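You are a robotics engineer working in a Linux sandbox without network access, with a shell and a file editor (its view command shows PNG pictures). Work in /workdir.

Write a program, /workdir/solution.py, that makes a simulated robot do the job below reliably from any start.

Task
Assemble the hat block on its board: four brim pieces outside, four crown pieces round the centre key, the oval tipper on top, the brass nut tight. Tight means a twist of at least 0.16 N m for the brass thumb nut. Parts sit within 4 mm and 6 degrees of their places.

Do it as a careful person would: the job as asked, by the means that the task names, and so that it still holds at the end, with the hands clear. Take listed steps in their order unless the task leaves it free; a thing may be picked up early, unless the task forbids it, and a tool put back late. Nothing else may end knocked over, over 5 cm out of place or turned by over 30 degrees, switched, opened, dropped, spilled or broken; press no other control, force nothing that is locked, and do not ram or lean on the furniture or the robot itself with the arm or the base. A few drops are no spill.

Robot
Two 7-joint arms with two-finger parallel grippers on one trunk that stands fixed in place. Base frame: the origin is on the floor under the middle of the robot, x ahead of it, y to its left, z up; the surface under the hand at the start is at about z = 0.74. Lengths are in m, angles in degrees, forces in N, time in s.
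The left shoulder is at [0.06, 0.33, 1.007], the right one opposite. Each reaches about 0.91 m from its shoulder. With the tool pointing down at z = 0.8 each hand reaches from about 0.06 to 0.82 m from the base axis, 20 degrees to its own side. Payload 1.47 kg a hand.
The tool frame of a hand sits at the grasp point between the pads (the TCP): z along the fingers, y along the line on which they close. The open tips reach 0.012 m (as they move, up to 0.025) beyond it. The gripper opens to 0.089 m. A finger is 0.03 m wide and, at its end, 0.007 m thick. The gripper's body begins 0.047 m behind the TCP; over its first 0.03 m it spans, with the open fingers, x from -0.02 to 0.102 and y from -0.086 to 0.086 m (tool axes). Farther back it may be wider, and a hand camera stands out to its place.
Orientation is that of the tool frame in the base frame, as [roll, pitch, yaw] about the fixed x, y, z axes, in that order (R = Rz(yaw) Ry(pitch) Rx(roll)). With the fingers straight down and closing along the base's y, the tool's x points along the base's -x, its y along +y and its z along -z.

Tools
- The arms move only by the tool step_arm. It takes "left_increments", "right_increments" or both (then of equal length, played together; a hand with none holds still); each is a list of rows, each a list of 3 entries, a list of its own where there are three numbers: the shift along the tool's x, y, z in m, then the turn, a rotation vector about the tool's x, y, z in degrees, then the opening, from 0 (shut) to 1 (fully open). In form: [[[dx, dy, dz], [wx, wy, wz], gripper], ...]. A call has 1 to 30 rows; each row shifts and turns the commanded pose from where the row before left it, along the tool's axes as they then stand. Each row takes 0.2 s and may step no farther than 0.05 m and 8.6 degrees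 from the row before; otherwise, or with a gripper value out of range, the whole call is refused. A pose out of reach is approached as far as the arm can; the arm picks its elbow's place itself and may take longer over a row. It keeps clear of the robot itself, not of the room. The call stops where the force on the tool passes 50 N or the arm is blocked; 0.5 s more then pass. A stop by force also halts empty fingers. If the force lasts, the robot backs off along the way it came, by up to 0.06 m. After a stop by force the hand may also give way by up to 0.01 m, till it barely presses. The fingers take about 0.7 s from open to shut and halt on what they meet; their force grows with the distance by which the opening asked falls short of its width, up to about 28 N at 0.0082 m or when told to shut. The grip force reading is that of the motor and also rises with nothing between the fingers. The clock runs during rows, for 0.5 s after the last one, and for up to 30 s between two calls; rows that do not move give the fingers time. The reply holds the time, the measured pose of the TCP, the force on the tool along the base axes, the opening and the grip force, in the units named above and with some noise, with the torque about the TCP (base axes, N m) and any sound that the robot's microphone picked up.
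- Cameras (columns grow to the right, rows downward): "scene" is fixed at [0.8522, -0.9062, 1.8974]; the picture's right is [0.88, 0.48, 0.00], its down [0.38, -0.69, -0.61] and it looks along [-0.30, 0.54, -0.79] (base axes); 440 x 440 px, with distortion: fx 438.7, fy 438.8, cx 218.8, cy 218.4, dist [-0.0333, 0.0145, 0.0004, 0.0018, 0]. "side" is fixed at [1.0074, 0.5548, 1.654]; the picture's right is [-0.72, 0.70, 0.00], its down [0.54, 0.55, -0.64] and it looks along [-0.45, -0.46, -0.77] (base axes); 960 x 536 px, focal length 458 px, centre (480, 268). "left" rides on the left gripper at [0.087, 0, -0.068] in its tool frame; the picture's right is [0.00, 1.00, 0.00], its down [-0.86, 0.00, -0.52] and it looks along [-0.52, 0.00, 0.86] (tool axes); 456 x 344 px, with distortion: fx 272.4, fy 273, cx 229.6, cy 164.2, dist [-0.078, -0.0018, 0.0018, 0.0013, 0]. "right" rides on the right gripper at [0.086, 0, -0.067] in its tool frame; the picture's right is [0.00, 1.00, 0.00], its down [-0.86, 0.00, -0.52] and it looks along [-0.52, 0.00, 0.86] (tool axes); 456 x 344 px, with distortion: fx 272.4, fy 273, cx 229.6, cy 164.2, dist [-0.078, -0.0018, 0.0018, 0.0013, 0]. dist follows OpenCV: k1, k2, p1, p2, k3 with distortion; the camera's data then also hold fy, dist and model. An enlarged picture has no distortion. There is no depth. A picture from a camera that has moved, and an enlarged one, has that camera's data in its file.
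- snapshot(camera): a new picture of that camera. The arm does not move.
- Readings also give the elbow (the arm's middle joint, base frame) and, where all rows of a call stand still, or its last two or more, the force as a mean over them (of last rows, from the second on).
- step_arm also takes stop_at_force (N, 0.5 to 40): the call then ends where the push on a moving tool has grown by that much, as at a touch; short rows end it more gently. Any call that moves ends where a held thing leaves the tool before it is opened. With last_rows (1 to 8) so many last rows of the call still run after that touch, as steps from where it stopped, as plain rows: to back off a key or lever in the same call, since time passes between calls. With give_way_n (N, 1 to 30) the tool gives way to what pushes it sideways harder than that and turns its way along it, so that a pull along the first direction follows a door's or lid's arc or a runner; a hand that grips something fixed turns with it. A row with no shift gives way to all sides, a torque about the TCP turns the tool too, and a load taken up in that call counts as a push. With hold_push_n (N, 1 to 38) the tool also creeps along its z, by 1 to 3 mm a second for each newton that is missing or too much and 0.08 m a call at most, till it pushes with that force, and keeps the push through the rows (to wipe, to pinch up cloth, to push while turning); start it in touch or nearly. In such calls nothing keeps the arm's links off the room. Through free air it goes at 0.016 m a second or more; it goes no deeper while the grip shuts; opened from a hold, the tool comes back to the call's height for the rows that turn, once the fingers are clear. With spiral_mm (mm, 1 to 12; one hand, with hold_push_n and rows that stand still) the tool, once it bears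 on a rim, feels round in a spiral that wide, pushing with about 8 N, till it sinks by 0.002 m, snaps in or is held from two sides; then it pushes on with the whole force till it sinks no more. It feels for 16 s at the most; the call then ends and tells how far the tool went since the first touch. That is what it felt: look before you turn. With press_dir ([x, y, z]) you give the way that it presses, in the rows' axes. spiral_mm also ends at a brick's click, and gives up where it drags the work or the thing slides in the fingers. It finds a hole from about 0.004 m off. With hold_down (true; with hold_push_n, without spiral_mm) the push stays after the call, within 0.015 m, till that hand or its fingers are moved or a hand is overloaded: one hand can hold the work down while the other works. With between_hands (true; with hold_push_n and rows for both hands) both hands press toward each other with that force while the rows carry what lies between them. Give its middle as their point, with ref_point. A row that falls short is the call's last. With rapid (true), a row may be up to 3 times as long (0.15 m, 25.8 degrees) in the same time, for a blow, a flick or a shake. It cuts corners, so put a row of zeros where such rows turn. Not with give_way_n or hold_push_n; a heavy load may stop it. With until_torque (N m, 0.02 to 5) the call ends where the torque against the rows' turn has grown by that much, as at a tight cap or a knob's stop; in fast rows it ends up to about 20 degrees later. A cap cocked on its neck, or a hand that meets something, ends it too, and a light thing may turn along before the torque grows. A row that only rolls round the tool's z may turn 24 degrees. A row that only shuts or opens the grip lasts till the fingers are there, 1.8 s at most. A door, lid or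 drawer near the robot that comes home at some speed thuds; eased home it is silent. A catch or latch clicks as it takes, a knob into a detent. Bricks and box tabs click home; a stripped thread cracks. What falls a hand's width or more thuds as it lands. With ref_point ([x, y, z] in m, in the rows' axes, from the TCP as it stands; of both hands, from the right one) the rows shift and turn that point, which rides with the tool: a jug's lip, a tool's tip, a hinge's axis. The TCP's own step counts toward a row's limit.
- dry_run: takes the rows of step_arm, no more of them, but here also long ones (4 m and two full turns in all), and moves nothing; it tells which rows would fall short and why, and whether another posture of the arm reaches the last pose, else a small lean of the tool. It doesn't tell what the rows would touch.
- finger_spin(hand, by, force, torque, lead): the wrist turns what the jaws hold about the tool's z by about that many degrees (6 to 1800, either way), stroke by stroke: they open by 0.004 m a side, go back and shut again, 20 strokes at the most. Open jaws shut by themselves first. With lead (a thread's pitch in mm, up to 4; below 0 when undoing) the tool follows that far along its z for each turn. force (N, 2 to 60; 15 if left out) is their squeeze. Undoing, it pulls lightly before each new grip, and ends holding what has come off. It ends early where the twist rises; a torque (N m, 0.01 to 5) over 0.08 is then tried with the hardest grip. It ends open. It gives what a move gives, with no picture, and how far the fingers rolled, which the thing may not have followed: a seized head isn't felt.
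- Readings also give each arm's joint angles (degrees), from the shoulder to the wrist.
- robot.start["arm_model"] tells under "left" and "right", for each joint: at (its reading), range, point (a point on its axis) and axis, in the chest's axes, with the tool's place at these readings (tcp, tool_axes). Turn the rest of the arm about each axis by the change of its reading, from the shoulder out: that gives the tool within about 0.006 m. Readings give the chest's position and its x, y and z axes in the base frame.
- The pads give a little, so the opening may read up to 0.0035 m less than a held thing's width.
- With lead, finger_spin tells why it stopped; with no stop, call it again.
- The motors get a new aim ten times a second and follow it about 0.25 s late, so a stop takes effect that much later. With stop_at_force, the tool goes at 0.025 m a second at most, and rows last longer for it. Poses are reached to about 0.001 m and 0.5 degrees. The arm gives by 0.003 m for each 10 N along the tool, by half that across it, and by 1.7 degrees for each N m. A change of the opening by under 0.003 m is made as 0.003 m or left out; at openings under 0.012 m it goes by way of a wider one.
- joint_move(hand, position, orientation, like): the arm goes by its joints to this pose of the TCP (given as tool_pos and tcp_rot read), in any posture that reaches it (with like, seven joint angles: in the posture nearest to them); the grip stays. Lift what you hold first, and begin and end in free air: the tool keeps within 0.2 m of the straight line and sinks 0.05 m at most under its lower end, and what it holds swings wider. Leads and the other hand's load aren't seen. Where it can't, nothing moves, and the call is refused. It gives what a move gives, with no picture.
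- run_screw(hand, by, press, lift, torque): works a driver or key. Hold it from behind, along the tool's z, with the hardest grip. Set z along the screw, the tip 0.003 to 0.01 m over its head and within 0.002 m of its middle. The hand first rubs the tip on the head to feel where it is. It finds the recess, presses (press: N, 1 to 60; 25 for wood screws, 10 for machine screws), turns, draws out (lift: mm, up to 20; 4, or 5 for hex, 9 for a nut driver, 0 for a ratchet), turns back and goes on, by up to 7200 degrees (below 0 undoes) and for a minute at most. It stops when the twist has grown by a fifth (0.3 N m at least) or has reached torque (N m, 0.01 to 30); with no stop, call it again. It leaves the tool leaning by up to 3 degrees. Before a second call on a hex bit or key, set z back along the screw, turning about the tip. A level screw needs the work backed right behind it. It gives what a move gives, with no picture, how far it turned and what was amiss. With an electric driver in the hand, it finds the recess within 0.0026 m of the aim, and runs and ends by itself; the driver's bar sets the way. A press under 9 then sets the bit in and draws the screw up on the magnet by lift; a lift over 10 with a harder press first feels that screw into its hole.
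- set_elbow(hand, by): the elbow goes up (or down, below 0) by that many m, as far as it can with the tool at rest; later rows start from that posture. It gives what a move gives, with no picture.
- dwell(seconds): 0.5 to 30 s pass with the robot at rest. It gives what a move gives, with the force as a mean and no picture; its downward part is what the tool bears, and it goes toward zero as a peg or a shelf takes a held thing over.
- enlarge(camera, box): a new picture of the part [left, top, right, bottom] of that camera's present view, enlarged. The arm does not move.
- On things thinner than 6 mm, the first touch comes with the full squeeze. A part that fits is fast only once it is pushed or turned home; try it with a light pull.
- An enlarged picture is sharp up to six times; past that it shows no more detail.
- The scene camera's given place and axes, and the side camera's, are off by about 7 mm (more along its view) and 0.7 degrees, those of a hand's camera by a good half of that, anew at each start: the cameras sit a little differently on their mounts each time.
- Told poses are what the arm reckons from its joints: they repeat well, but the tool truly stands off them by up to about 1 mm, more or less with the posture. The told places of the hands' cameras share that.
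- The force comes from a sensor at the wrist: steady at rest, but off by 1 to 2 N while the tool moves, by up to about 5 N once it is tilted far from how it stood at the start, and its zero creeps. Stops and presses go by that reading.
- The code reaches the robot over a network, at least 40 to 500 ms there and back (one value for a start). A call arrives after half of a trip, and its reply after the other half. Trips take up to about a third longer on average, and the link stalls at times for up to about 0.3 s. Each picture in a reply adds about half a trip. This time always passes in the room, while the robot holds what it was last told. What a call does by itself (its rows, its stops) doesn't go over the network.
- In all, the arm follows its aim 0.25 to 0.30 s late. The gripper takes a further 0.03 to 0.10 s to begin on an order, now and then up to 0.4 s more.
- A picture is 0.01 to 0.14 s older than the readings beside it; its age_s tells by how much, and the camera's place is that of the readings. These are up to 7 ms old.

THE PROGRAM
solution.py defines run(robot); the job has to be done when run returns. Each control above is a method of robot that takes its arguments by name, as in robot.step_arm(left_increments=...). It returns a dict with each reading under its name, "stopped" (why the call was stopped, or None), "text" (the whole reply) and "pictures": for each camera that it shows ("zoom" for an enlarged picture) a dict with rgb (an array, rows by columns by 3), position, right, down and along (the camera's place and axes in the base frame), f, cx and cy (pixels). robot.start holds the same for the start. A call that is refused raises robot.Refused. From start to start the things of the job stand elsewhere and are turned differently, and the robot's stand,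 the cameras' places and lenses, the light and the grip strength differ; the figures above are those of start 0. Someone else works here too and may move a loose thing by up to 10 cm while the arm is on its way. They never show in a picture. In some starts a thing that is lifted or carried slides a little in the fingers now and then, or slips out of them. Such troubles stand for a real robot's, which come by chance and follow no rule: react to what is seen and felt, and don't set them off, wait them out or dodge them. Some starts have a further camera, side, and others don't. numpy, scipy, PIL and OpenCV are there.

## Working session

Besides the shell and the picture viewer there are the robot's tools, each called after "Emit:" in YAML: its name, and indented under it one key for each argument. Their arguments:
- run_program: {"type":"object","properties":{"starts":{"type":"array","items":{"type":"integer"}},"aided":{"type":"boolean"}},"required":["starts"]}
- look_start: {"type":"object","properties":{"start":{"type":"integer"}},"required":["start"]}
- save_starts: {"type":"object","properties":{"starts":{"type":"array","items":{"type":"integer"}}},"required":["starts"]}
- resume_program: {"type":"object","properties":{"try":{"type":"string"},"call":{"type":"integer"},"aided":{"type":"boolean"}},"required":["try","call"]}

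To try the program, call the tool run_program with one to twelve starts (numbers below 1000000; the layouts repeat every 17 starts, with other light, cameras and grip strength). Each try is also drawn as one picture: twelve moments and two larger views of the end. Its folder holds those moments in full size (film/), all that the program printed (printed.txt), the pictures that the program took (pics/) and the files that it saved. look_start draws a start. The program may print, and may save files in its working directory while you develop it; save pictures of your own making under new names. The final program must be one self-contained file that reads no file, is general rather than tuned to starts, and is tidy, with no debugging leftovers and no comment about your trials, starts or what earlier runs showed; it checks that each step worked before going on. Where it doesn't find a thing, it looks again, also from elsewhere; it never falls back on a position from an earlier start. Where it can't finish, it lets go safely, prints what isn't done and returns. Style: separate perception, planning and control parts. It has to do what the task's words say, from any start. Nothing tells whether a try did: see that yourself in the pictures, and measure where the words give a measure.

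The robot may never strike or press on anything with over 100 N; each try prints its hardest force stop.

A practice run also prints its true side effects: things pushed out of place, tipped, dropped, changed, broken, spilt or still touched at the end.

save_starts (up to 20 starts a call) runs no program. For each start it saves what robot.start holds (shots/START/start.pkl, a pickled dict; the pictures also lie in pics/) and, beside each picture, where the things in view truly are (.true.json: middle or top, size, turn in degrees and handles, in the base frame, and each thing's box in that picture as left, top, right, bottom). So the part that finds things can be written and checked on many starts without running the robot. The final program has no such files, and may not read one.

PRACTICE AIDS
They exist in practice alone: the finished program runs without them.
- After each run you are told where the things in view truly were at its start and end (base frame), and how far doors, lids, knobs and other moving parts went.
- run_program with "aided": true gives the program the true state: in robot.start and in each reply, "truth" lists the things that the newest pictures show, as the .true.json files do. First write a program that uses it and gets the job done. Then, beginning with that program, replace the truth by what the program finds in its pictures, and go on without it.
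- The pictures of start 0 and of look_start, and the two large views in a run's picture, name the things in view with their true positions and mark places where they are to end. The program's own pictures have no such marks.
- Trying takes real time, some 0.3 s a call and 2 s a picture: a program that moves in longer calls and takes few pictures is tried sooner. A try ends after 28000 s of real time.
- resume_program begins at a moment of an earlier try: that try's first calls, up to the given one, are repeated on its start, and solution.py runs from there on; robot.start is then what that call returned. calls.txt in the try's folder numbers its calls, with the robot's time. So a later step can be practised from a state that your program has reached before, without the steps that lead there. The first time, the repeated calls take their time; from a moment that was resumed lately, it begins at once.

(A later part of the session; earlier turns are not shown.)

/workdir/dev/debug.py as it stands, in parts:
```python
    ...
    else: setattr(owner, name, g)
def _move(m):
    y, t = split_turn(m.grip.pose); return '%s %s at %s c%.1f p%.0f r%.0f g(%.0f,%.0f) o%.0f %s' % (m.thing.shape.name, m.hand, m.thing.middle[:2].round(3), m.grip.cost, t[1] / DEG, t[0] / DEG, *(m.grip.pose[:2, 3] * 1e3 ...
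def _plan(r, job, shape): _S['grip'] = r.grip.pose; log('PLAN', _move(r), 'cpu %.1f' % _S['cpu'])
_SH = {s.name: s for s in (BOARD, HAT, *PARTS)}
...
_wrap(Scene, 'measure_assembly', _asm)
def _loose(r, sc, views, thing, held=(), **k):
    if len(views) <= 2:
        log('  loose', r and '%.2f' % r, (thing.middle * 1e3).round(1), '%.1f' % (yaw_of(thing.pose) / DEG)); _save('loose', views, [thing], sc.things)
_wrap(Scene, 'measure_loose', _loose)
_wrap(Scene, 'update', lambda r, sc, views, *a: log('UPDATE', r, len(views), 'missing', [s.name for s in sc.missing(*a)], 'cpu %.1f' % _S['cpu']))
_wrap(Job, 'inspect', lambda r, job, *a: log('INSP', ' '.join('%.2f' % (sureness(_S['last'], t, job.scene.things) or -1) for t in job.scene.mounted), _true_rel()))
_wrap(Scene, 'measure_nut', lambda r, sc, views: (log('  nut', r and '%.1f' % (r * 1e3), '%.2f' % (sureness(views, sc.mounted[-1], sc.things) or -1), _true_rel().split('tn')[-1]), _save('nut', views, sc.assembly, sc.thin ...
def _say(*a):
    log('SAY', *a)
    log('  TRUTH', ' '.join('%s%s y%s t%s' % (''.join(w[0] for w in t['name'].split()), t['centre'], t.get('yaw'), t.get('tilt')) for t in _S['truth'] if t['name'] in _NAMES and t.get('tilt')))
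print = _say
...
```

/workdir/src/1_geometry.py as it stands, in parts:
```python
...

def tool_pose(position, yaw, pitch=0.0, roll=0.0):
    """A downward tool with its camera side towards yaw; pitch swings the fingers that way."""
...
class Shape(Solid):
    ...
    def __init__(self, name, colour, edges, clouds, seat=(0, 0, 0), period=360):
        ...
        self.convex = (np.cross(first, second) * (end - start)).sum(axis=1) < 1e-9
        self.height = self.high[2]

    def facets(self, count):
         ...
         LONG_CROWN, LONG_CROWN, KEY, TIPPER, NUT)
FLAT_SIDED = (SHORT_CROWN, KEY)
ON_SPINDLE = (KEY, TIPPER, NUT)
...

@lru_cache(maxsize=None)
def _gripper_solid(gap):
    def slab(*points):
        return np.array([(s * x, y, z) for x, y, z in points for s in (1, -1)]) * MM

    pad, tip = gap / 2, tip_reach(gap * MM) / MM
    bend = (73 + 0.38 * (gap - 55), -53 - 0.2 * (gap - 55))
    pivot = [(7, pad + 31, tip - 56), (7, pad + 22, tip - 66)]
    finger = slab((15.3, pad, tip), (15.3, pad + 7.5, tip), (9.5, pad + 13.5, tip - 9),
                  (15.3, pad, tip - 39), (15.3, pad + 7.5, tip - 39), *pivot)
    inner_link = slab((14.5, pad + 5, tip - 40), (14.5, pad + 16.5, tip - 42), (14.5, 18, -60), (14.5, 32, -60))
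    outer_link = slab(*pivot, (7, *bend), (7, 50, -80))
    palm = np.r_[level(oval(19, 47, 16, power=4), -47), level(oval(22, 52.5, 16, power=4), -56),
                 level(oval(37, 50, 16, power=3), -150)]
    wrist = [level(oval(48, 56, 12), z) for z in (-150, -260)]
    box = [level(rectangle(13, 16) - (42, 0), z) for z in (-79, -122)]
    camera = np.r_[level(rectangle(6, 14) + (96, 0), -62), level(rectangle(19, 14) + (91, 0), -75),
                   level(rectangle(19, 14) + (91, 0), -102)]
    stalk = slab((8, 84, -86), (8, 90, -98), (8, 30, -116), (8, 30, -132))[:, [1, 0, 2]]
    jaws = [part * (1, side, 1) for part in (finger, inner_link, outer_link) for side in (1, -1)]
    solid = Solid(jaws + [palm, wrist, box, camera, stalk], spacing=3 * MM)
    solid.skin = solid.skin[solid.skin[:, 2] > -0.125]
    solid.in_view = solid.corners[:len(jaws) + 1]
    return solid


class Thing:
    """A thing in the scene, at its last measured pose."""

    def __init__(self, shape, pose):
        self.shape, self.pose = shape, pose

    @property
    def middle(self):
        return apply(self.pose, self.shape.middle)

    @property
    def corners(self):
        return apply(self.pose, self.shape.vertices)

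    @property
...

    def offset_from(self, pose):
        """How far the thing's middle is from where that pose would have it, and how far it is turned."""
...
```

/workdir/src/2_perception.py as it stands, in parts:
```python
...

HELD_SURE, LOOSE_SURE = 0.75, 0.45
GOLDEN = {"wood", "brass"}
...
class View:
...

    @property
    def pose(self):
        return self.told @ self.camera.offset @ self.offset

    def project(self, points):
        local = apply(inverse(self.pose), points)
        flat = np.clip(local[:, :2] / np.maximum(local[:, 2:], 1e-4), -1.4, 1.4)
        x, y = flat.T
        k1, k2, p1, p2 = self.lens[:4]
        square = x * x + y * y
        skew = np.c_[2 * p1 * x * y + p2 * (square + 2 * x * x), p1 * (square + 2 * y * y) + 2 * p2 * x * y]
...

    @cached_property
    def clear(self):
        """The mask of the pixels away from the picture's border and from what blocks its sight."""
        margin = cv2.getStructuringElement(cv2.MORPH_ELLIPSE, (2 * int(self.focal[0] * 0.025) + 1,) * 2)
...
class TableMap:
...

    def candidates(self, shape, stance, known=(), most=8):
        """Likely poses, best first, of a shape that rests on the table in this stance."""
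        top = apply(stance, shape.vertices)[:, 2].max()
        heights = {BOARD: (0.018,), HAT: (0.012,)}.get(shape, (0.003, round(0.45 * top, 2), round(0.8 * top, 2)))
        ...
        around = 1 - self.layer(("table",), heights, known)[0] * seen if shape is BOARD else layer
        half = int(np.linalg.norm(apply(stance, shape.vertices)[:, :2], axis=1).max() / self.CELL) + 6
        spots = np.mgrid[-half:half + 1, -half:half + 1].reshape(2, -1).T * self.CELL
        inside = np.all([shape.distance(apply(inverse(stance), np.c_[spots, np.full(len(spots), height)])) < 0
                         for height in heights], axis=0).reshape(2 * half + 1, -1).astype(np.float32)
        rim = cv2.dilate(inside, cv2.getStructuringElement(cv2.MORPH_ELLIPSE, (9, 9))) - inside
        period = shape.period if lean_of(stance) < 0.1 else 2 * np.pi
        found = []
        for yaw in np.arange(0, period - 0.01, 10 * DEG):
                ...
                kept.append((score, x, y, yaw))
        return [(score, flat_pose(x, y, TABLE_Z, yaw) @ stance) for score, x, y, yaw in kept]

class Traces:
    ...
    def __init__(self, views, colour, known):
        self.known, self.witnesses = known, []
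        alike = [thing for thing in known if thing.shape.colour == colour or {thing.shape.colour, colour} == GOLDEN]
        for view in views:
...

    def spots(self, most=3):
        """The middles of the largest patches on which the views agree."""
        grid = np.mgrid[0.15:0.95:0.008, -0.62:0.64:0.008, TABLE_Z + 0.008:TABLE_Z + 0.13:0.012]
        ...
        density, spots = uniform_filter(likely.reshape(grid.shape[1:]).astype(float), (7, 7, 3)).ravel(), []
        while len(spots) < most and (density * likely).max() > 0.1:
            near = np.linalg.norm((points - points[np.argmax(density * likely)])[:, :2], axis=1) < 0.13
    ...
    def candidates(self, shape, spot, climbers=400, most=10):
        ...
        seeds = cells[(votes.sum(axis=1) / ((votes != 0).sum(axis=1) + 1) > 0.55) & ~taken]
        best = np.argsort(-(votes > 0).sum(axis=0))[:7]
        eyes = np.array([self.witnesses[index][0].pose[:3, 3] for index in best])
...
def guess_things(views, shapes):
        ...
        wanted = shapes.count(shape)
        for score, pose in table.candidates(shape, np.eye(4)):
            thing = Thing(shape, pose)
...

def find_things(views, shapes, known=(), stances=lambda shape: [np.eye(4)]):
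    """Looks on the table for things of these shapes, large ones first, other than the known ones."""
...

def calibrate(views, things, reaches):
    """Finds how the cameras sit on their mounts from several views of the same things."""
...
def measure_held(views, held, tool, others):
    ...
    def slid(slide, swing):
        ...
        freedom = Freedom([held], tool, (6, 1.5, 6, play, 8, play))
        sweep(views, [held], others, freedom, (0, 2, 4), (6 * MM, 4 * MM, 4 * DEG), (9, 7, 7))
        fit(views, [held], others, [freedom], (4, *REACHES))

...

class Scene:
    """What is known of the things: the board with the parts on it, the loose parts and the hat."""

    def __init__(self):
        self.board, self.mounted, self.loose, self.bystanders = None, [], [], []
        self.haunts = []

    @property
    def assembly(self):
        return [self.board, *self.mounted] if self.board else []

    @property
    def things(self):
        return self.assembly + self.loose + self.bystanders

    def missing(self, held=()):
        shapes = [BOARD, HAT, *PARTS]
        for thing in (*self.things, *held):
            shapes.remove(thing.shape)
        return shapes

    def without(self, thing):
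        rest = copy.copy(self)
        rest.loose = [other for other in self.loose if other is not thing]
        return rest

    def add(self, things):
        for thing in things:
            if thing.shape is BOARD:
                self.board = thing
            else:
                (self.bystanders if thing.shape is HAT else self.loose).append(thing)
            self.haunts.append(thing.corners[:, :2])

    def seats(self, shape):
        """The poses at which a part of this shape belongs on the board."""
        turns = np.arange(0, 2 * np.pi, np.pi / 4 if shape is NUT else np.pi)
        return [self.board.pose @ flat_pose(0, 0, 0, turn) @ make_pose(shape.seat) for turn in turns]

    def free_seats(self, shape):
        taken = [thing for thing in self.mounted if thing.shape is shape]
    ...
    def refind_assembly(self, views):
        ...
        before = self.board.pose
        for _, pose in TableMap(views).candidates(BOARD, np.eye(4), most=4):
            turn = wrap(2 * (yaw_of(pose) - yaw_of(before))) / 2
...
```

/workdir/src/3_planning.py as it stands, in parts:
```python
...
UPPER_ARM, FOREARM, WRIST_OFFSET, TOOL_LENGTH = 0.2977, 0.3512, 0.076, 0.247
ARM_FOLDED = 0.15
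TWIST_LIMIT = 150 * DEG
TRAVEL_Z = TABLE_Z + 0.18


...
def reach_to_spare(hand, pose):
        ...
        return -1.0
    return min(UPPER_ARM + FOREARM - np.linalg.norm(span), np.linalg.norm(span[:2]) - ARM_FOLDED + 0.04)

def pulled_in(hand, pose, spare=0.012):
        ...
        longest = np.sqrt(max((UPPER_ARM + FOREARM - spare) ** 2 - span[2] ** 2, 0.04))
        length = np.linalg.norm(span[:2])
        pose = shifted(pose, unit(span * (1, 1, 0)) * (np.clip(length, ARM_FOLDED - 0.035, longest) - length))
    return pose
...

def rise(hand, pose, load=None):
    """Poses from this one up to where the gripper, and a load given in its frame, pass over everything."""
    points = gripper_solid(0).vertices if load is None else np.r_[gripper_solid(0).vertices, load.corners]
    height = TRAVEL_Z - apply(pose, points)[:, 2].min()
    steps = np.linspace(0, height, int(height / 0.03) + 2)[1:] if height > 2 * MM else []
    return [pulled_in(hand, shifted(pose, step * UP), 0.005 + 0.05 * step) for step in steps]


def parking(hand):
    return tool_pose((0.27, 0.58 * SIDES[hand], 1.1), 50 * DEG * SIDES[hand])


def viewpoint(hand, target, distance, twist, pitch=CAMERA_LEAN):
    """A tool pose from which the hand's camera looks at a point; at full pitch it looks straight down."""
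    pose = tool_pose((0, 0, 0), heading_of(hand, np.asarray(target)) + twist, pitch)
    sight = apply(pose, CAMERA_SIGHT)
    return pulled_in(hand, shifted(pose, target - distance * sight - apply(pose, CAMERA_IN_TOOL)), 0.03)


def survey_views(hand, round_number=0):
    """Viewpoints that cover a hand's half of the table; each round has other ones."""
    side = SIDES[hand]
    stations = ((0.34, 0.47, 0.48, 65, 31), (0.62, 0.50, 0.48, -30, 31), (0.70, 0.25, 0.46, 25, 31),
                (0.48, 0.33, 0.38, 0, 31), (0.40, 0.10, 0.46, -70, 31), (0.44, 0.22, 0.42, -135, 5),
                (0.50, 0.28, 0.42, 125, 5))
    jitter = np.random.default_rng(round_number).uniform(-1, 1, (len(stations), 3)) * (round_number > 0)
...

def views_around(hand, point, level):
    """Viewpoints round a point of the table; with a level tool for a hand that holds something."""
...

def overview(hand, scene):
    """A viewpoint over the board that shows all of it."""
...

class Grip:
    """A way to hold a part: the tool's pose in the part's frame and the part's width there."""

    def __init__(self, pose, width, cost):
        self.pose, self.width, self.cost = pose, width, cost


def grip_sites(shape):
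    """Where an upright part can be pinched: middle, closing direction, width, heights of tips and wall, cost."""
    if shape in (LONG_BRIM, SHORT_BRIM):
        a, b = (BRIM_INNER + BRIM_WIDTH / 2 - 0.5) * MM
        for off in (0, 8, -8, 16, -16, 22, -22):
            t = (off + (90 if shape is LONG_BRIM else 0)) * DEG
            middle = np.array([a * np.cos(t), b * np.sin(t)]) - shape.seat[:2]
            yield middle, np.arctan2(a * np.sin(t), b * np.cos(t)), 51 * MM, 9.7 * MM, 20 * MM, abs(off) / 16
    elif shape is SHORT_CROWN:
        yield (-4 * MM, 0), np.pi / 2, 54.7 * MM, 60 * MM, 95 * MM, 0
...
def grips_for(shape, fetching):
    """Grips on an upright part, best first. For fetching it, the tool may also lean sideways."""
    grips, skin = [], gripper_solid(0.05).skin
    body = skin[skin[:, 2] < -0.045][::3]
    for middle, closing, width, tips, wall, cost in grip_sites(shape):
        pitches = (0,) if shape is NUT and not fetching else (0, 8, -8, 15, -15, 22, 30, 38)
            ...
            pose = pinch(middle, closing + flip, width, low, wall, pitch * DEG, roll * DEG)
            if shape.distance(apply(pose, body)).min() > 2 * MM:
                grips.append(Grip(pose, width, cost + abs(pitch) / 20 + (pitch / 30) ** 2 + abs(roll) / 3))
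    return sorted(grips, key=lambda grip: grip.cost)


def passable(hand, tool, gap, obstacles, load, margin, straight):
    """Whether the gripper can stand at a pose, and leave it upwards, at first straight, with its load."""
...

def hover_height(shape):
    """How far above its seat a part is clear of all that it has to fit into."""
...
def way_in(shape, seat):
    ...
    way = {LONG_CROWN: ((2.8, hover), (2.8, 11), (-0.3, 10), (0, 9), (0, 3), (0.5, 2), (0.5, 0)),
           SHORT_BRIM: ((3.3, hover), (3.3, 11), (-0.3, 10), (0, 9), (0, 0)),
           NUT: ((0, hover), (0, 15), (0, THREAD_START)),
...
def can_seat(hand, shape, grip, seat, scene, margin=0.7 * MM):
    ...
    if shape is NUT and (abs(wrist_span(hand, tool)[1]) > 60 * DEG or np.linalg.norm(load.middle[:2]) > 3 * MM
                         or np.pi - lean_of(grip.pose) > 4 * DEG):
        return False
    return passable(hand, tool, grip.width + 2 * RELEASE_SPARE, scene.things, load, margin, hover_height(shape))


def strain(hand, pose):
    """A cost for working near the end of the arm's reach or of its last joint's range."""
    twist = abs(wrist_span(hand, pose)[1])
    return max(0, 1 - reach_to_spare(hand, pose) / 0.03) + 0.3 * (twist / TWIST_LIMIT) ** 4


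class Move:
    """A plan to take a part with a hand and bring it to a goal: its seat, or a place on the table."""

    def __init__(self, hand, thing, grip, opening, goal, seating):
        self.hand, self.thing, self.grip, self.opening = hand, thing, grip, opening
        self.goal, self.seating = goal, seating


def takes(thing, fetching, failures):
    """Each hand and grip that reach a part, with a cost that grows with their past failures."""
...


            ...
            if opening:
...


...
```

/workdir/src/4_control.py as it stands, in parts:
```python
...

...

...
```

```bash
cd /workdir && export OMP_NUM_THREADS=1 OPENBLAS_NUM_THREADS=1 && ls runs/023_start13/state* runs/023_start5/state* runs/023_start16/state* | tr '\n' ' ' | sed 's/runs.023_//g' && cat > dev/x_tip.py <<'EOF'

def _tr(shape): return [(t['centre'], t['yaw'], t.get('tilt'), t['foot_top_z']) for t in _S['truth'] if _NAMES.get(t['name']) is shape and t['centre'][2] < .805]
def _work(self):
    self.get_bearings()
    shape, near, PUSH = _X
    sc = self.scene
    sc.loose.remove(min((t for t in sc.loose if t.shape is shape), key=lambda t: np.linalg.norm(t.middle[:2] - near)))
    arm = self.arm
    def look(point):
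        views = self.rig.tour(arm.hand, [viewpoint(arm.hand, (*point[:2], TABLE_Z + .03), .36, tw * DEG, p * DEG) for tw, p in ((-115, -5), (-30, -5), (0, 31), (40, -5), (115, -5))])
        thing, sure = find_tumbled(views, shape, sc.things)
        log('FOUND %.2f' % sure, thing.middle.round(3), thing.pose[2, :3].round(2), _tr(shape))
        _save('t', views[:2], [thing], sc.things + [thing])
        return thing
    thing = look(np.array(near))
    away = unit(-thing.pose[:3, 2] * (1, 1, 0))
    base = thing.skin[abs(thing.shape.skin[:, 2]) < 1e-4]
    top = base[base[:, 2] > base[:, 2].max() - 1.5 * MM].mean(axis=0)
    pivot = np.r_[top[:2], base[:, 2].min()]
    height = top[2] - pivot[2]
    GAP = 0.02
    best = None
    for flip in (1, -1):
        tool = tool_pose((0, 0, 0), np.arctan2(*(flip * away)[1::-1]))
        edge = -away * 15.3 * MM - tip_reach(GAP) * UP
        tool = shifted(tool, top - 8 * MM * away - edge)
        if reach_to_spare(arm.hand, tool) > 0 and best is None: best = tool
    tool = best
    axis = np.cross(UP, away)
    def at(angle, start):
        c = start[:3, 3] + edge
        return shifted(start, apply(turned(np.eye(4), axis * angle * DEG, pivot), c) - c)
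    arm.travel(tool); arm.set_gap(GAP)
    arm.descend(shifted(tool, 0.012 * UP))
    log('touch', arm.feel(shifted(tool, -0.008 * UP), 1.5 * MM, 3), _diff(arm.pose, tool))
    start = arm.aim
    for a0, a1 in ((0, 15), (15, 30), (30, 45), (45, 58), (58, 70)):
        off = (arm.aim - at(a0, start))[:3, 3]
        arm.step([shifted(at(a, start), off) for a in np.linspace(a0, a1, 8)[1:]], hold_push_n=PUSH if a1 < 50 else 3)
        v = arm.look()
        log('arc', a1, _diff(arm.pose, at(a1, start)), arm.force, _tr(shape))
    arm.step([shifted(arm.aim, away * d * MM) for d in np.arange(2, 26, 2)])
    arm.look(); log('out', arm.force, _tr(shape))
    arm.ascend()
    look(thing.middle)
Job.work = _work
Job.finish = lambda self: None
EOF
S=$(ls runs/023_start13/state* | awk -F'state' '$2+0<396' | tail -1); dev/build.sh debug /workdir/$S; cat dev/x_tip.py >> solution.py; echo "_X=(LONG_CROWN,(0.64,-0.38),8)" >> solution.py; echo $S
```

```text
start13/state0051.pkl start13/state0091.pkl start13/state0117.pkl start13/state0155.pkl start13/state0196.pkl start13/state0234.pkl start13/state0275.pkl start13/state0311.pkl start13/state0352.pkl start13/state0382.pkl start16/state0051.pkl start16/state0091.pkl start16/state0129.pkl start16/state0169.pkl start16/state0200.pkl start16/state0237.pkl start16/state0278.pkl start5/state0051.pkl start5/state0086.pkl start5/state0124.pkl start5/state0160.pkl start5/state0202.pkl start5/state0242.pkl start5/state0281.pkl start5/state0322.pkl start5/state0378.pkl runs/023_start13/state0382.pkl
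```

Emit:
resume_program:
  try: "023_start13"
  call: 396
  aided: true

```text
start 13: the program ran to its end; ended at 811 s after 49 calls; force stops 0; side effects: none; picture: runs/024_start13/film.png
truly, at the start (base frame, m): block board middle [0.45, -0.02, 0.817], turned -90.0 degrees; long brim piece middle [0.336, 0.331, 0.751], turned -102.0 degrees; long brim piece middle [0.524, 0.321, 0.751], turned -112.0 degrees; short brim piece middle [0.837, 0.275, 0.751], turned 92.0 degrees; short brim piece middle [0.612, 0.534, 0.751], turned -92.0 degrees; short crown piece middle [0.531, -0.327, 0.79], turned 151.0 degrees; short crown piece middle [0.362, -0.373, 0.79], turned 179.0 degrees; long crown piece middle [0.665, -0.231, 0.79], turned -177.0 degrees; long crown piece middle [0.746, -0.374, 0.79], turned -54.0 degrees; centre key block middle [0.558, -0.54, 0.798], turned -49.0 degrees; oval tipper middle [0.325, -0.261, 0.75], turned -56.0 degrees; brass thumb nut middle [0.29, -0.489, 0.75], turned 0.0 degrees
truly, at the end (base frame, m): block board middle [0.45, -0.02, 0.817], turned -90.0 degrees; long brim piece middle [0.543, -0.019, 0.771], turned -90.0 degrees; long brim piece middle [0.357, -0.022, 0.771], turned 91.0 degrees; short brim piece middle [0.449, 0.1, 0.771], turned 91.0 degrees; short brim piece middle [0.451, -0.14, 0.771], turned -90.0 degrees; short crown piece middle [0.45, 0.044, 0.81], turned 90.0 degrees; short crown piece middle [0.45, -0.084, 0.81], turned -90.0 degrees; long crown piece middle [0.505, -0.02, 0.81], turned -90.0 degrees; long crown piece middle [0.613, -0.342, 0.79], turned 20.0 degrees; centre key block middle [0.558, -0.54, 0.798], turned -49.0 degrees; oval tipper middle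 [0.325, -0.261, 0.75], turned -56.0 degrees; brass thumb nut middle [0.29, -0.489, 0.75], turned 0.0 degrees; blocked hat middle [0.81, 0.0, 0.792], turned -90.0 degrees
```

```bash
cd /workdir && W=260 dev/show.sh 024_start13
```

```text
[382 0] CAL (-5.4 2.3 -2.3|0.2 -0.2 -0.1) (4.7 3.1 -1.1|-0.2 0 -0.3)
[397 746] FOUND 0.88 [ 0.635 -0.407  0.766] [-0.  1.  0.] [([0.635, -0.406, 0.767], 18.0, 90, [0.74, 0.794])]
[400 757]   gap 20.0 -> 19.5 [ 0.3 -0.2 -1.4]
[402 765]   feel  (0.1 -0.8 1.5|-0.1 -0.3 -0.1) [ 0.8 -0.3 -1.5] 
[403 768]   feel TOUCH (0.1 -0.5 9.0|-0.1 -0.3 -0.1) [ 0.4 -0.5 -0.8] [-1.3, 26.7, -1.2, 107.0, 0.6, 46.1, -110.5]
[403 768] touch True (0.1 -0.5 1.0|-0.1 -0.3 -0.1)
[405 771] arc 15 (1.9 -2.1 -0.8|-0.5 -0.4 -0.1) [-0.9 -3.   8. ] [([0.633, -0.401, 0.775], 18.0, 81, [0.74, 0.809])]
[407 773] arc 30 (0.9 0.8 -0.9|-0.3 -0.2 0) [-1.7  0.2  6.9] [([0.629, -0.388, 0.787], 18.0, 61, [0.74, 0.835])]
[409 776] arc 45 (0.2 2.2 -5.7|0 -0.1 0.1) [-0.1  1.4  1.4] [([0.624, -0.372, 0.796], 19.0, 39, [0.74, 0.851])]
[411 779] arc 58 (-0.3 0.3 -10.9|0.1 0 0.1) [ 0.6  0.5 -1.3] [([0.618, -0.355, 0.796], 20.0, 18, [0.74, 0.852])]
[413 781] arc 70 (0.1 -0.2 -23.9|0 0 0) [ 0.7 -0.3 -1.2] [([0.613, -0.342, 0.79], 20.0, 0, [0.74, 0.84])]
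[415 785] out [ 0.6 -0.6 -1.4] [([0.613, -0.342, 0.79], 20.0, 0, [0.74, 0.84])]
[431 810] FOUND 0.89 [ 0.613 -0.342  0.79 ] [0. 0. 1.] [([0.613, -0.342, 0.79], 20.0, 0, [0.74, 0.84])]
[431 810] END TRUE board [0.45, -0.02] -90.0 lbp(-1.0 0.5 -0.8|0 t0) lbp(-2.0 0.5 -0.8|1 t0) sbp(1.5 1.0 -0.8|1 t0) sbp(1.5 1.0 -0.8|0 t0) scp(0.3 0 -0.3|0 t0) scp(0.3 0 -0.3|0 t0) lcp(0 0.7 -0.3|0 t0)
```

```bash
cd /workdir && export OMP_NUM_THREADS=1 OPENBLAS_NUM_THREADS=1 && cp -r src /tmp/src_before_recovery && cat > /tmp/e.py <<'EOF'
exec(open('/workdir/dev/ed.py').read())
# ---------------- geometry
sub(G,'''def tool_pose(position''','''def squared(pose):
    """The pose turned the shortest way so that one of its axes is upright."""
    axes = np.r_[pose[:3, :3].T, -pose[:3, :3].T]
    nearest = axes[np.argmax(axes[:, 2])]
    return turned(pose, unit(np.cross(nearest, UP)) * np.arccos(min(nearest[2], 1)), pose[:3, 3])


def tool_pose(position''')
sub(G,'''    def offset_from(self, pose):''','''    @property
    def raised(self):
        """How far its lowest point is above the table."""
        return self.corners[:, 2].min() - TABLE_Z

    @property
    def standing(self):
        return lean_of(self.pose) < 4 * DEG and self.middle[2] < TABLE_Z + self.shape.middle[2] + 4 * MM

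    def offset_from(self, pose):''')
sub(G,"FLAT_SIDED = (SHORT_CROWN, KEY)","TALL = (SHORT_CROWN, LONG_CROWN, KEY)\nFLAT_SIDED = (SHORT_CROWN, KEY)")
sub(G,"        self.height = self.high[2]\n","")
sub(G,"    solid.skin = solid.skin[solid.skin[:, 2] > -0.125]\n","    solid.skin = solid.skin[solid.skin[:, 2] > -0.125]\n    solid.tips = solid.vertices[solid.vertices[:, 2] > (tip - 1) * MM]\n")

# ---------------- perception
sub(P,"    def candidates(self, shape, stance, known=(), most=8):\n        \"\"\"Likely poses, best first, of a shape that rests on the table in this stance.\"\"\"\n        top = apply(stance, shape.vertices)[:, 2].max()",
 "    def candidates(self, shape, known=(), most=8):\n        \"\"\"Likely poses, best first, of a shape that stands upright on the table.\"\"\"\n        top, period = shape.high[2], shape.period")
sub(P,"np.linalg.norm(apply(stance, shape.vertices)[:, :2], axis=1)","np.linalg.norm(shape.vertices[:, :2], axis=1)")
sub(P,"shape.distance(apply(inverse(stance), np.c_[spots, np.full(len(spots), height)])) < 0","shape.distance(np.c_[spots, np.full(len(spots), height)]) < 0")
sub(P,"        period = shape.period if lean_of(stance) < 0.1 else 2 * np.pi\n","")
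sub(P,"flat_pose(x, y, TABLE_Z, yaw) @ stance)","flat_pose(x, y, TABLE_Z, yaw))")
sub(P,"table.candidates(shape, np.eye(4)):","table.candidates(shape):")
sub(P,"candidates(BOARD, np.eye(4), most=4)","candidates(BOARD, most=4)")
between(P,"def find_things(views","def calibrate(views",'''def find_standing(views, shapes, known):
    """Looks for upright things of these shapes on the table, large ones first, other than the known ones."""
    table, wanted, found = TableMap(views), list(shapes), []
    for group in SEARCH_ORDER:
        others, trials = [*known, *found], []
        for shape in (shape for shape in group if shape in wanted):
            for score, pose in table.candidates(shape, others, most=14 if shape is SHORT_CROWN else 7):
                thing = Thing(shape, pose)
                if score > 0.4 and not overlaps(thing, others):
                    sure = 1 if shape is HAT else home_in(views, thing, others)
                    if sure > 0.5:
                        trials.append((score * sure, thing))
        for _, thing in sorted(trials, key=lambda trial: -trial[0]):
            if thing.shape in wanted and not overlaps(thing, found):
                found.append(thing)
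                wanted.remove(thing.shape)
    return found


def fit_freely(views, thing, others):
    """Fits a thing that may lie any way up. Returns its sureness, less what makes that pose unlikely."""
    fit(views, [thing], others, [Freedom([thing], make_pose(thing.middle), (8,) * 6)], (6, 4, 3, 2, 1.5, 1))
    sunk = max(0, -2 * MM - thing.raised)
    return (sureness(views, thing, others) or 0) - sunk / 0.03 - 0.2 * (lean_of(thing.pose) > 125 * DEG)


def find_anyhow(traces, shape, guesses):
    """The likeliest thing of this shape in the traces, however it lies, and its sureness."""
    views, known, random = traces.views, traces.known, np.random.default_rng(0)
    trials = [(fit_freely(views, thing, known), thing) for thing in (Thing(shape, pose) for pose in guesses)]
    for spot in traces.spots:
        if not any(sure > 0.8 for sure, _ in trials):
            trials += [(fit_freely(views, thing, known), thing) for thing in traces.candidates(shape, spot)]
    for _ in range(3):
        trials = sorted(trials, key=lambda trial: -trial[0])[:4]
        for _, thing in [trial for trial in trials if trial[0] > 0.3] * 3:
            shift, turn = random.normal(size=(2, 3)) * [[4 * MM], [7 * DEG]]
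            variant = Thing(shape, shifted(turned(thing.pose, turn, thing.middle), shift))
            trials.append((fit_freely(views, variant, known), variant))
    return max(trials, key=lambda trial: trial[0], default=(0, None))


''')
sub(P,"        self.known, self.witnesses = known, []\n","        self.views, self.known, self.witnesses = views, known, []\n")
sub(P,'''    def spots(self, most=3):
        """The middles of the largest patches on which the views agree."""''','''    @cached_property
    def spots(self):
        """The middles of the largest patches on which the views agree."""''')
sub(P,"while len(spots) < most and","while len(spots) < 3 and")
sub(P,"        best = np.argsort(-(votes > 0)","        if not len(seeds):\n            return []\n        best = np.argsort(-(votes > 0)")
between(P,"class Scene:",None,'''class Scene:
    """What is known of the things: the board with the parts on it, the loose parts and the hat."""

    def __init__(self):
        self.board, self.mounted, self.loose, self.bystanders = None, [], [], []
        self.haunts, self.hints = [], []

    @property
    def assembly(self):
        return [self.board, *self.mounted] if self.board else []

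    @property
    def things(self):
        return self.assembly + self.loose + self.bystanders

    def missing(self, held=()):
        shapes = [BOARD, HAT, *PARTS]
        for thing in (*self.things, *held):
            shapes.remove(thing.shape)
        return shapes

    def on_board(self, shape):
        return next((thing for thing in self.mounted if thing.shape is shape), None)

    def forget(self, thing):
        self.loose, self.mounted = ([other for other in group if other is not thing] for group in (self.loose, self.mounted))

    def without(self, thing):
        rest = copy.copy(self)
        rest.forget(thing)
        return rest

    def supposing(self, thing):
        more = copy.copy(self)
        more.loose = [*self.loose, thing]
        return more

    def add(self, things):
        for thing in things:
            if thing.shape is BOARD:
                self.board = thing
            else:
                (self.bystanders if thing.shape is HAT else self.loose).append(thing)
            if thing.standing:
                self.haunts.append(thing.corners[:, :2])

    def seats(self, shape):
        """The poses at which a part of this shape belongs on the board."""
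        turns = np.arange(0, 2 * np.pi, np.pi / 4 if shape is NUT else np.pi)
        return [self.board.pose @ flat_pose(0, 0, 0, turn) @ make_pose(shape.seat) for turn in turns]

    def free_seats(self, shape):
        taken = [thing for thing in self.mounted if thing.shape is shape]
        return [seat for seat in self.seats(shape) if all(thing.offset_from(seat)[0] > 0.03 for thing in taken)]

    def sits_well(self, thing, shift=3 * MM, turn=4 * DEG):
        """Whether a part is at a seat for its shape. The nut may be anywhere on its thread."""
        seats = self.seats(thing.shape)
        if thing.shape is NUT:
            height = np.clip(thing.pose[2, 3] - seats[0][2, 3], 0, THREAD_START * MM)
            seats, turn = [shifted(seats[0], height * UP)], 3 * turn
        return any((np.array(thing.offset_from(seat)) < (shift, turn)).all() for seat in seats)

    def move_assembly(self, pose):
        change = pose @ inverse(self.board.pose)
        for thing in self.assembly:
            thing.pose = trued(change @ thing.pose)

    def assembly_sureness(self, views, held=()):
        return support(views, self.assembly, [*self.things, *held])

    def measure_assembly(self, views, held=(), span=5 * MM, turn=0.05, shaken=()):
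        """Fits the board and the parts on it, of which some may have been shaken, to the views.

        Returns whether they are where expected.
        """
        others, before = [*self.things, *held], [thing.pose for thing in self.assembly]
        self.move_assembly(flat_pose(*self.board.pose[:2, 3], TABLE_Z, yaw_of(self.board.pose)))

        def play(thing):
            return (0.2, 0.1) if thing not in shaken else (0.5, 2) if thing.shape in ON_SPINDLE else (3, 2)

        def refine(turn):
            together = Freedom(self.assembly, self.board.pose, (3, 3, 0.5, 0.05, 0.05, turn))
            singly = [sliding([thing], *play(thing)) for thing in self.mounted]
            fit(views, self.assembly, others, [together, *singly], REACHES if shaken else REACHES[1:])

        def unturned():
            sweep(views, self.assembly, others, sliding(self.assembly), (0, 1), (span, span), (13, 13))
            refine(turn)

        def moved():
            settle(views, self.assembly, others, span, turn=span / 0.1)
            refine(3)

        best_fit(views, self.assembly, others, [unturned, moved], enough=0.7)
        if (self.assembly_sureness(views, held) or 0) > 0.38:
            return True
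        for thing, pose in zip(self.assembly, before):
            thing.pose = pose
        return False

    def measure_part(self, views, thing, spread=2.0):
        """Fits a part that may have slid a little. Returns how sure its pose is, or None if the views don't tell."""
        before, others = thing.pose, self.things
        unmoved = partial(fit, views, [thing], others, [sliding([thing], spread, spread)], REACHES)
        best_fit(views, [thing], others, [unmoved, partial(settle, views, [thing], others)], enough=0.92)
        sure = sureness(views, thing, others)
        if sure is None or sure < LOOSE_SURE:
            thing.pose = before
        return sure

    def measure_nut(self, views):
        """How far the nut on the spindle is above its seat, or None if it is not seen there."""
        nut = self.on_board(NUT)
        freedom = Freedom([nut], nut.pose, (0.5, 0.5, 8, 0, 0, 0))
        sweep(views, [nut], self.things, freedom, (2,), (9 * MM,), (19,))
        together = Freedom(self.assembly, self.board.pose, (1, 1, 1, 0, 0, 0))
        fit(views, self.assembly, self.things, [together, freedom], REACHES[1:])
        if (sureness(views, nut, self.things) or 0) < LOOSE_SURE:
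            return None
        return nut.pose[2, 3] - self.seats(NUT)[0][2, 3]

    def refind_assembly(self, views):
        """Looks for the board, with what is on it, anywhere in the views."""
        before = self.board.pose
        for _, pose in TableMap(views).candidates(BOARD, most=4):
            turn = wrap(2 * (yaw_of(pose) - yaw_of(before))) / 2
            for yaw in (0, turn, turn - 10 * DEG, turn + 10 * DEG):
                self.move_assembly(flat_pose(*pose[:3, 3], yaw_of(before) + yaw))
                if self.measure_assembly(views, span=12 * MM, turn=3):
                    return True
        self.move_assembly(before)
        return False

    def find_fallen(self, views, shape, guesses):
        """Looks for a part that may lie in any way and anywhere, also in its seat."""
        traces = Traces(views, shape.colour, self.things)
        next_due = self.board and len(self.mounted) >= PARTS.index(shape)
        sure, thing = find_anyhow(traces, shape, guesses + (self.free_seats(shape)[:2] if next_due else []))
        if sure < FALLEN_SURE:
            self.hints += traces.spots
            return
        upright = flat_pose(*thing.pose[:3, 3], yaw_of(thing.pose))
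        if self.board and self.sits_well(thing):
            thing.pose = upright if shape is NUT else shifted(upright, (self.seats(shape)[0] - upright)[2, 3] * UP)
            self.mounted.append(thing)
            return
        if thing.standing:
            thing.pose = shifted(upright, (TABLE_Z - upright[2, 3]) * UP)
            settle(views, [thing], self.things, 3 * MM, 3 * DEG)
        self.add([thing])

    def update(self, views, held=()):
        """Brings all that the views show up to date. Returns whether the board's place is known."""
        board_known = self.board is None or self.assembly_sureness(views) is None
        board_known = board_known or self.measure_assembly(views, turn=1) or self.refind_assembly(views)
        for thing in self.loose:
            sure = self.measure_part(views, thing)
            if sure is not None and sure < (0.35 if thing.standing else FALLEN_SURE):
                self.forget(thing)
        found = find_standing(views, self.missing(held), self.things)
        doubtful = [thing for thing in found
                    if thing.shape in PARTS and (sureness(views, thing, self.things + found) or 0) < 0.72]
        self.add(thing for thing in found if thing not in doubtful)
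        self.hints = []
        for shape in (shape for group in SEARCH_ORDER for shape in group if shape in PARTS):
            for _ in range(self.missing(held).count(shape)):
                self.find_fallen(views, shape, [thing.pose for thing in doubtful if thing.shape is shape
                                                and not overlaps(thing, self.loose)])
        return board_known and self.board is not None
''')
sub(P,"HELD_SURE, LOOSE_SURE = 0.75, 0.45","HELD_SURE, LOOSE_SURE, FALLEN_SURE = 0.82, 0.45, 0.56")
sub(P,'''        sweep(views, [held], others, freedom, (0, 2, 4), (6 * MM, 4 * MM, 4 * DEG), (9, 7, 7))
''','''        sweep(views, [held], others, freedom, (0, 2, 4, 5), (6 * MM, 4 * MM, 4 * DEG, 1.5 * play * DEG), (9, 7, 7, 5))
''')

# ---------------- planning
sub(L,"ARM_FOLDED = 0.15\n","ARM_FOLDED = 0.135\n")
sub(L,"    return min(UPPER_ARM + FOREARM - np.linalg.norm(span), np.linalg.norm(span[:2]) - ARM_FOLDED + 0.04)",
      "    length = np.linalg.norm(span)\n    return min(UPPER_ARM + FOREARM - length, length - ARM_FOLDED, np.linalg.norm(span[:2]) - ARM_FOLDED + 0.025)")
sub(L,"""        length = np.linalg.norm(span[:2])
        pose = shifted(pose, unit(span * (1, 1, 0)) * (np.clip(length, ARM_FOLDED - 0.035, longest) - length))""",
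"""        shortest = np.sqrt(max((ARM_FOLDED + 0.005) ** 2 - span[2] ** 2, (ARM_FOLDED - 0.02) ** 2))
        length = np.linalg.norm(span[:2])
        pose = shifted(pose, unit(span * (1, 1, 0)) * (np.clip(length, shortest, longest) - length))""")
between(L,"def rise(hand","def parking",'''def rise(hand, pose, load=None):
    """The corners of the way up to where the gripper, and a load given in its frame, pass over everything.

    It leads straight up as far as the arm reaches, and from there at a slant.
    """
    points = gripper_solid(0).vertices if load is None else np.r_[gripper_solid(0).vertices, load.corners]
    height = TRAVEL_Z - apply(pose, points)[:, 2].min()
    if height < 2 * MM:
        return []
    top = pulled_in(hand, shifted(pose, height * UP), 0.005 + 0.05 * height)
    if np.linalg.norm((top - pose)[:2, 3]) < MM:
        return [top]
    steps = (shifted(pose, step * UP) for step in np.arange(5 * MM, height, 5 * MM))
    return [[pose, *itertools.takewhile(lambda step: reach_to_spare(hand, step) > 6 * MM, steps)][-1], top]


def along(corners, stride):
    """Poses at short intervals on the straight ways between poses that are turned alike."""
    yield corners[0]
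    for start, end in zip(corners, corners[1:]):
        count = int(pose_gap(start, end)[0] / stride) + 1
        yield from (start + (end - start) * step / count for step in range(1, count + 1))


''')
between(L,"def views_around","def overview",'''def views_around(hand, point, laden):
    """Viewpoints round a point of the table; with a level tool for a hand that holds something."""
    stations = ((-50, 0), (0, 0), (50, 0)) if laden else ((-115, -3), (-35, -3), (0, 31), (45, -3), (115, -3))
    return [viewpoint(hand, (point[0], point[1], TABLE_Z + 0.02), 0.42, twist * DEG, pitch * DEG)
            for twist, pitch in stations]


''')
between(L,"class Grip:","def grip_sites",'''class Grip:
    """A way to hold a part: the tool's pose and the pinched faces' normal in the part's frame, and the width there."""

    def __init__(self, pose, width, cost=0.0, normal=None):
        self.pose, self.width, self.cost = pose, width, cost
        self.normal = pose[:3, 1] if normal is None else np.array(normal)

    def way_out(self, thing):
        """The shift, upwards along the pinched faces, that takes the fingertips clear of the part."""
        normal = thing.pose[:3, :3] @ self.normal
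        way = unit(UP - normal[2] * normal)
        tips = apply(thing.pose @ self.pose, gripper_solid(self.width).tips)
        return way * np.clip((thing.corners @ way).max() - (tips @ way).min() + 4 * MM, 0.04, 0.07)


''')
sub(L,"                grips.append(Grip(pose, width, cost + abs(pitch) / 20 + (pitch / 30) ** 2 + abs(roll) / 3))\n    return sorted(grips, key=lambda grip: grip.cost)",
"                grips.append(Grip(pose, width, cost + abs(pitch) / 20 + (pitch / 30) ** 2 + abs(roll) / 3,\n                                  (np.cos(closing), np.sin(closing), 0)))\n    return grips")
sub(L,'''"""Grips on an upright part, best first. For fetching it, the tool may also lean sideways."""
    grips, skin = [], gripper_solid(0.05).skin
    body = skin[skin[:, 2] < -0.045][::3]
''','''"""Grips on a part from its top. For fetching it, the tool may also lean sideways."""
    grips = []
''')
sub(L,"            if shape.distance(apply(pose, body)).min() > 2 * MM:","            if palm_clear(shape, pose):")
sub(L,'''@lru_cache(maxsize=None)
def grips_for''','''def palm_clear(shape, pose):
    skin = gripper_solid(0.05).skin
    return shape.distance(apply(pose, skin[skin[:, 2] < -0.045][::3])).min() > 2 * MM


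@lru_cache(maxsize=None)
def grips_for''')
between(L,"def passable","def hover_height",'''@lru_cache(maxsize=None)
def grips_all_round(shape):
    """Grips on a tall part from all sides, for when it has fallen over."""
    lines = {KEY: [((0, 0, z), closing, width) for z in (50, 30, 70) for closing, width in ((0, 60), (90, 54))],
             SHORT_CROWN: [((0, 0, 45), 90, 54.7), ((0, 0, 25), 90, 54.7), ((1.7, 0, 35), 0, 66.3)],
             LONG_CROWN: [((x, 2.9, 40), 90, 52.8) for x in (0, 14, -14)]}
    grips = []
    for (middle, closing, width), flip, pitch in itertools.product(lines.get(shape, ()), (0, 180), range(0, 360, 15)):
        for back in (0, 10, 20):
            pose = tool_pose(np.array(middle) * MM, (closing + flip - 90) * DEG, pitch * DEG) @ make_pose(-back * MM * UP)
            if palm_clear(shape, pose):
                grips.append(Grip(pose, width * MM, back / 15 + abs(middle[2] - 45) / 25))
    return grips


def clear_of(obstacles, points, margin):
    return points[:, 2].min() > TABLE_Z + 1.5 * MM and all(thing.distance(points) >= margin for thing in obstacles)


def nearby(obstacles, pose):
    return [thing for thing in obstacles if np.linalg.norm((thing.middle - pose[:3, 3])[:2]) < thing.shape.radius + 0.25]


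def passable(hand, tool, gap, obstacles, load, margin, way_out):
    """Whether the gripper can stand at a pose and leave it, at first by this shift, with its load if it has one."""
    corners = [tool, shifted(tool, way_out)]
    if min(reach_to_spare(hand, pose) for pose in corners) < 6 * MM:
        return False
    near, corners = nearby(obstacles, tool), corners + rise(hand, corners[1], load)
    if not all(clear_of(near, apply(pose, gripper_solid(gap).skin), margin) for pose in along(corners, 0.02)):
        return False
    slant = corners[-2:] if load and len(corners) == 4 else []
    return not slant or all(thing.distance(apply(pose, load.skin)) > 2.5 * MM or pose_gap(pose, slant[0])[0] < 4 * MM
                            for pose in along(slant, 5 * MM) for thing in near)


def opening_for(hand, thing, grip, obstacles, cramped):
    """The opening with which the fingers can come down on a part, or None if there is no way."""
    tool, load = thing.pose @ grip.pose, Thing(thing.shape, inverse(grip.pose))
    others = [other for other in obstacles if other is not thing]
    for spare, margin in ((11, 3), (6, 3), (4, 2), (2.5, 0.7))[:4 if cramped else 2]:
        gap = min(grip.width + 2 * spare * MM, FULL_GAP)
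        if passable(hand, tool, gap, others, load, margin * MM, grip.way_out(thing)):
            return gap
    return None


''')
sub(L,"SHORT_BRIM: ((3.3, hover), (3.3, 11),","SHORT_BRIM: ((8, hover), (8, 11),")
sub(L,"load, margin, hover_height(shape))","load, margin, hover_height(shape) * UP)")
between(L,"def strain",None,'''def strain(hand, pose):
    """A cost for working near the end of the arm's reach or of its last joint's range, or across the chest."""
    twist, inward = abs(wrist_span(hand, pose)[1]), -SIDES[hand] * heading_of(hand, pose[:3, 3])
    return (max(0, 1 - reach_to_spare(hand, pose) / 0.03) + 0.3 * (twist / TWIST_LIMIT) ** 4
            + max(0, inward - 58 * DEG) / (4 * DEG))


def slant_of(tool):
    return np.pi - lean_of(tool)


class Move:
    """A plan to take a part with a hand and bring it to a goal: its seat, or a place on the table."""

    def __init__(self, hand, thing, grip, opening, goal, seating):
        self.hand, self.thing, self.grip, self.opening = hand, thing, grip, opening
        self.goal, self.seating = goal, seating
        self.means = hand, grip


def takes(thing, fetching, failures):
    """Each hand and grip that reach a part, with a cost that grows with their past failures."""
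    grips = grips_for(thing.shape, fetching) + (grips_all_round(thing.shape) if fetching and not thing.standing else [])
    for hand, grip in itertools.product(HANDS, grips):
        tool = thing.pose @ grip.pose
        if failures[hand, grip] < 3 and slant_of(tool) < STEEPEST and reach_to_spare(hand, tool) > 0:
            cost = grip.cost + strain(hand, tool) + 0.3 * (hand != nearest_hand(thing.middle))
            yield cost + max(0, failures[hand, grip] - 1) + slant_of(tool) / (25 * DEG) * (not thing.standing), hand, grip


def plan_seating(scene, things, failures, cramped=False):
    """The best way to bring one of these parts straight to a seat, or None."""
    options = [(cost + strain(hand, seat @ grip.pose), hand, thing, grip, seat)
               for thing in things for seat in scene.free_seats(thing.shape)
               for cost, hand, grip in takes(thing, False, failures) if reach_to_spare(hand, seat @ grip.pose) > 0]
    for _, hand, thing, grip, seat in sorted(options, key=lambda option: option[0]):
        if can_seat(hand, thing.shape, grip, seat, scene.without(thing)):
            opening = opening_for(hand, thing, grip, scene.things, cramped)
            if opening:
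                return Move(hand, thing, grip, opening, seat, True)
    return None


def within_haunts(scene, points, margin):
    """Which points lie by this margin inside the area where things have stood, and so surely on the table."""
    area = ConvexHull(np.concatenate(scene.haunts)).equations
    return (points[:, :2] @ area[:, :2].T + area[:, 2]).max(axis=1) < -margin


def free_places(scene, size, near):
    """Points of the table with this much room round them, the nearest first."""
    spots = np.mgrid[0.25:0.8:0.03, -0.6:0.6:0.03].reshape(2, -1).T
    spots = spots[within_haunts(scene, spots, 0.6 * size)]
    for thing in scene.things:
        outline = ConvexHull(thing.corners[:, :2]).equations
        spots = spots[(spots @ outline[:, :2].T + outline[:, 2]).max(axis=1) > size + 0.015]
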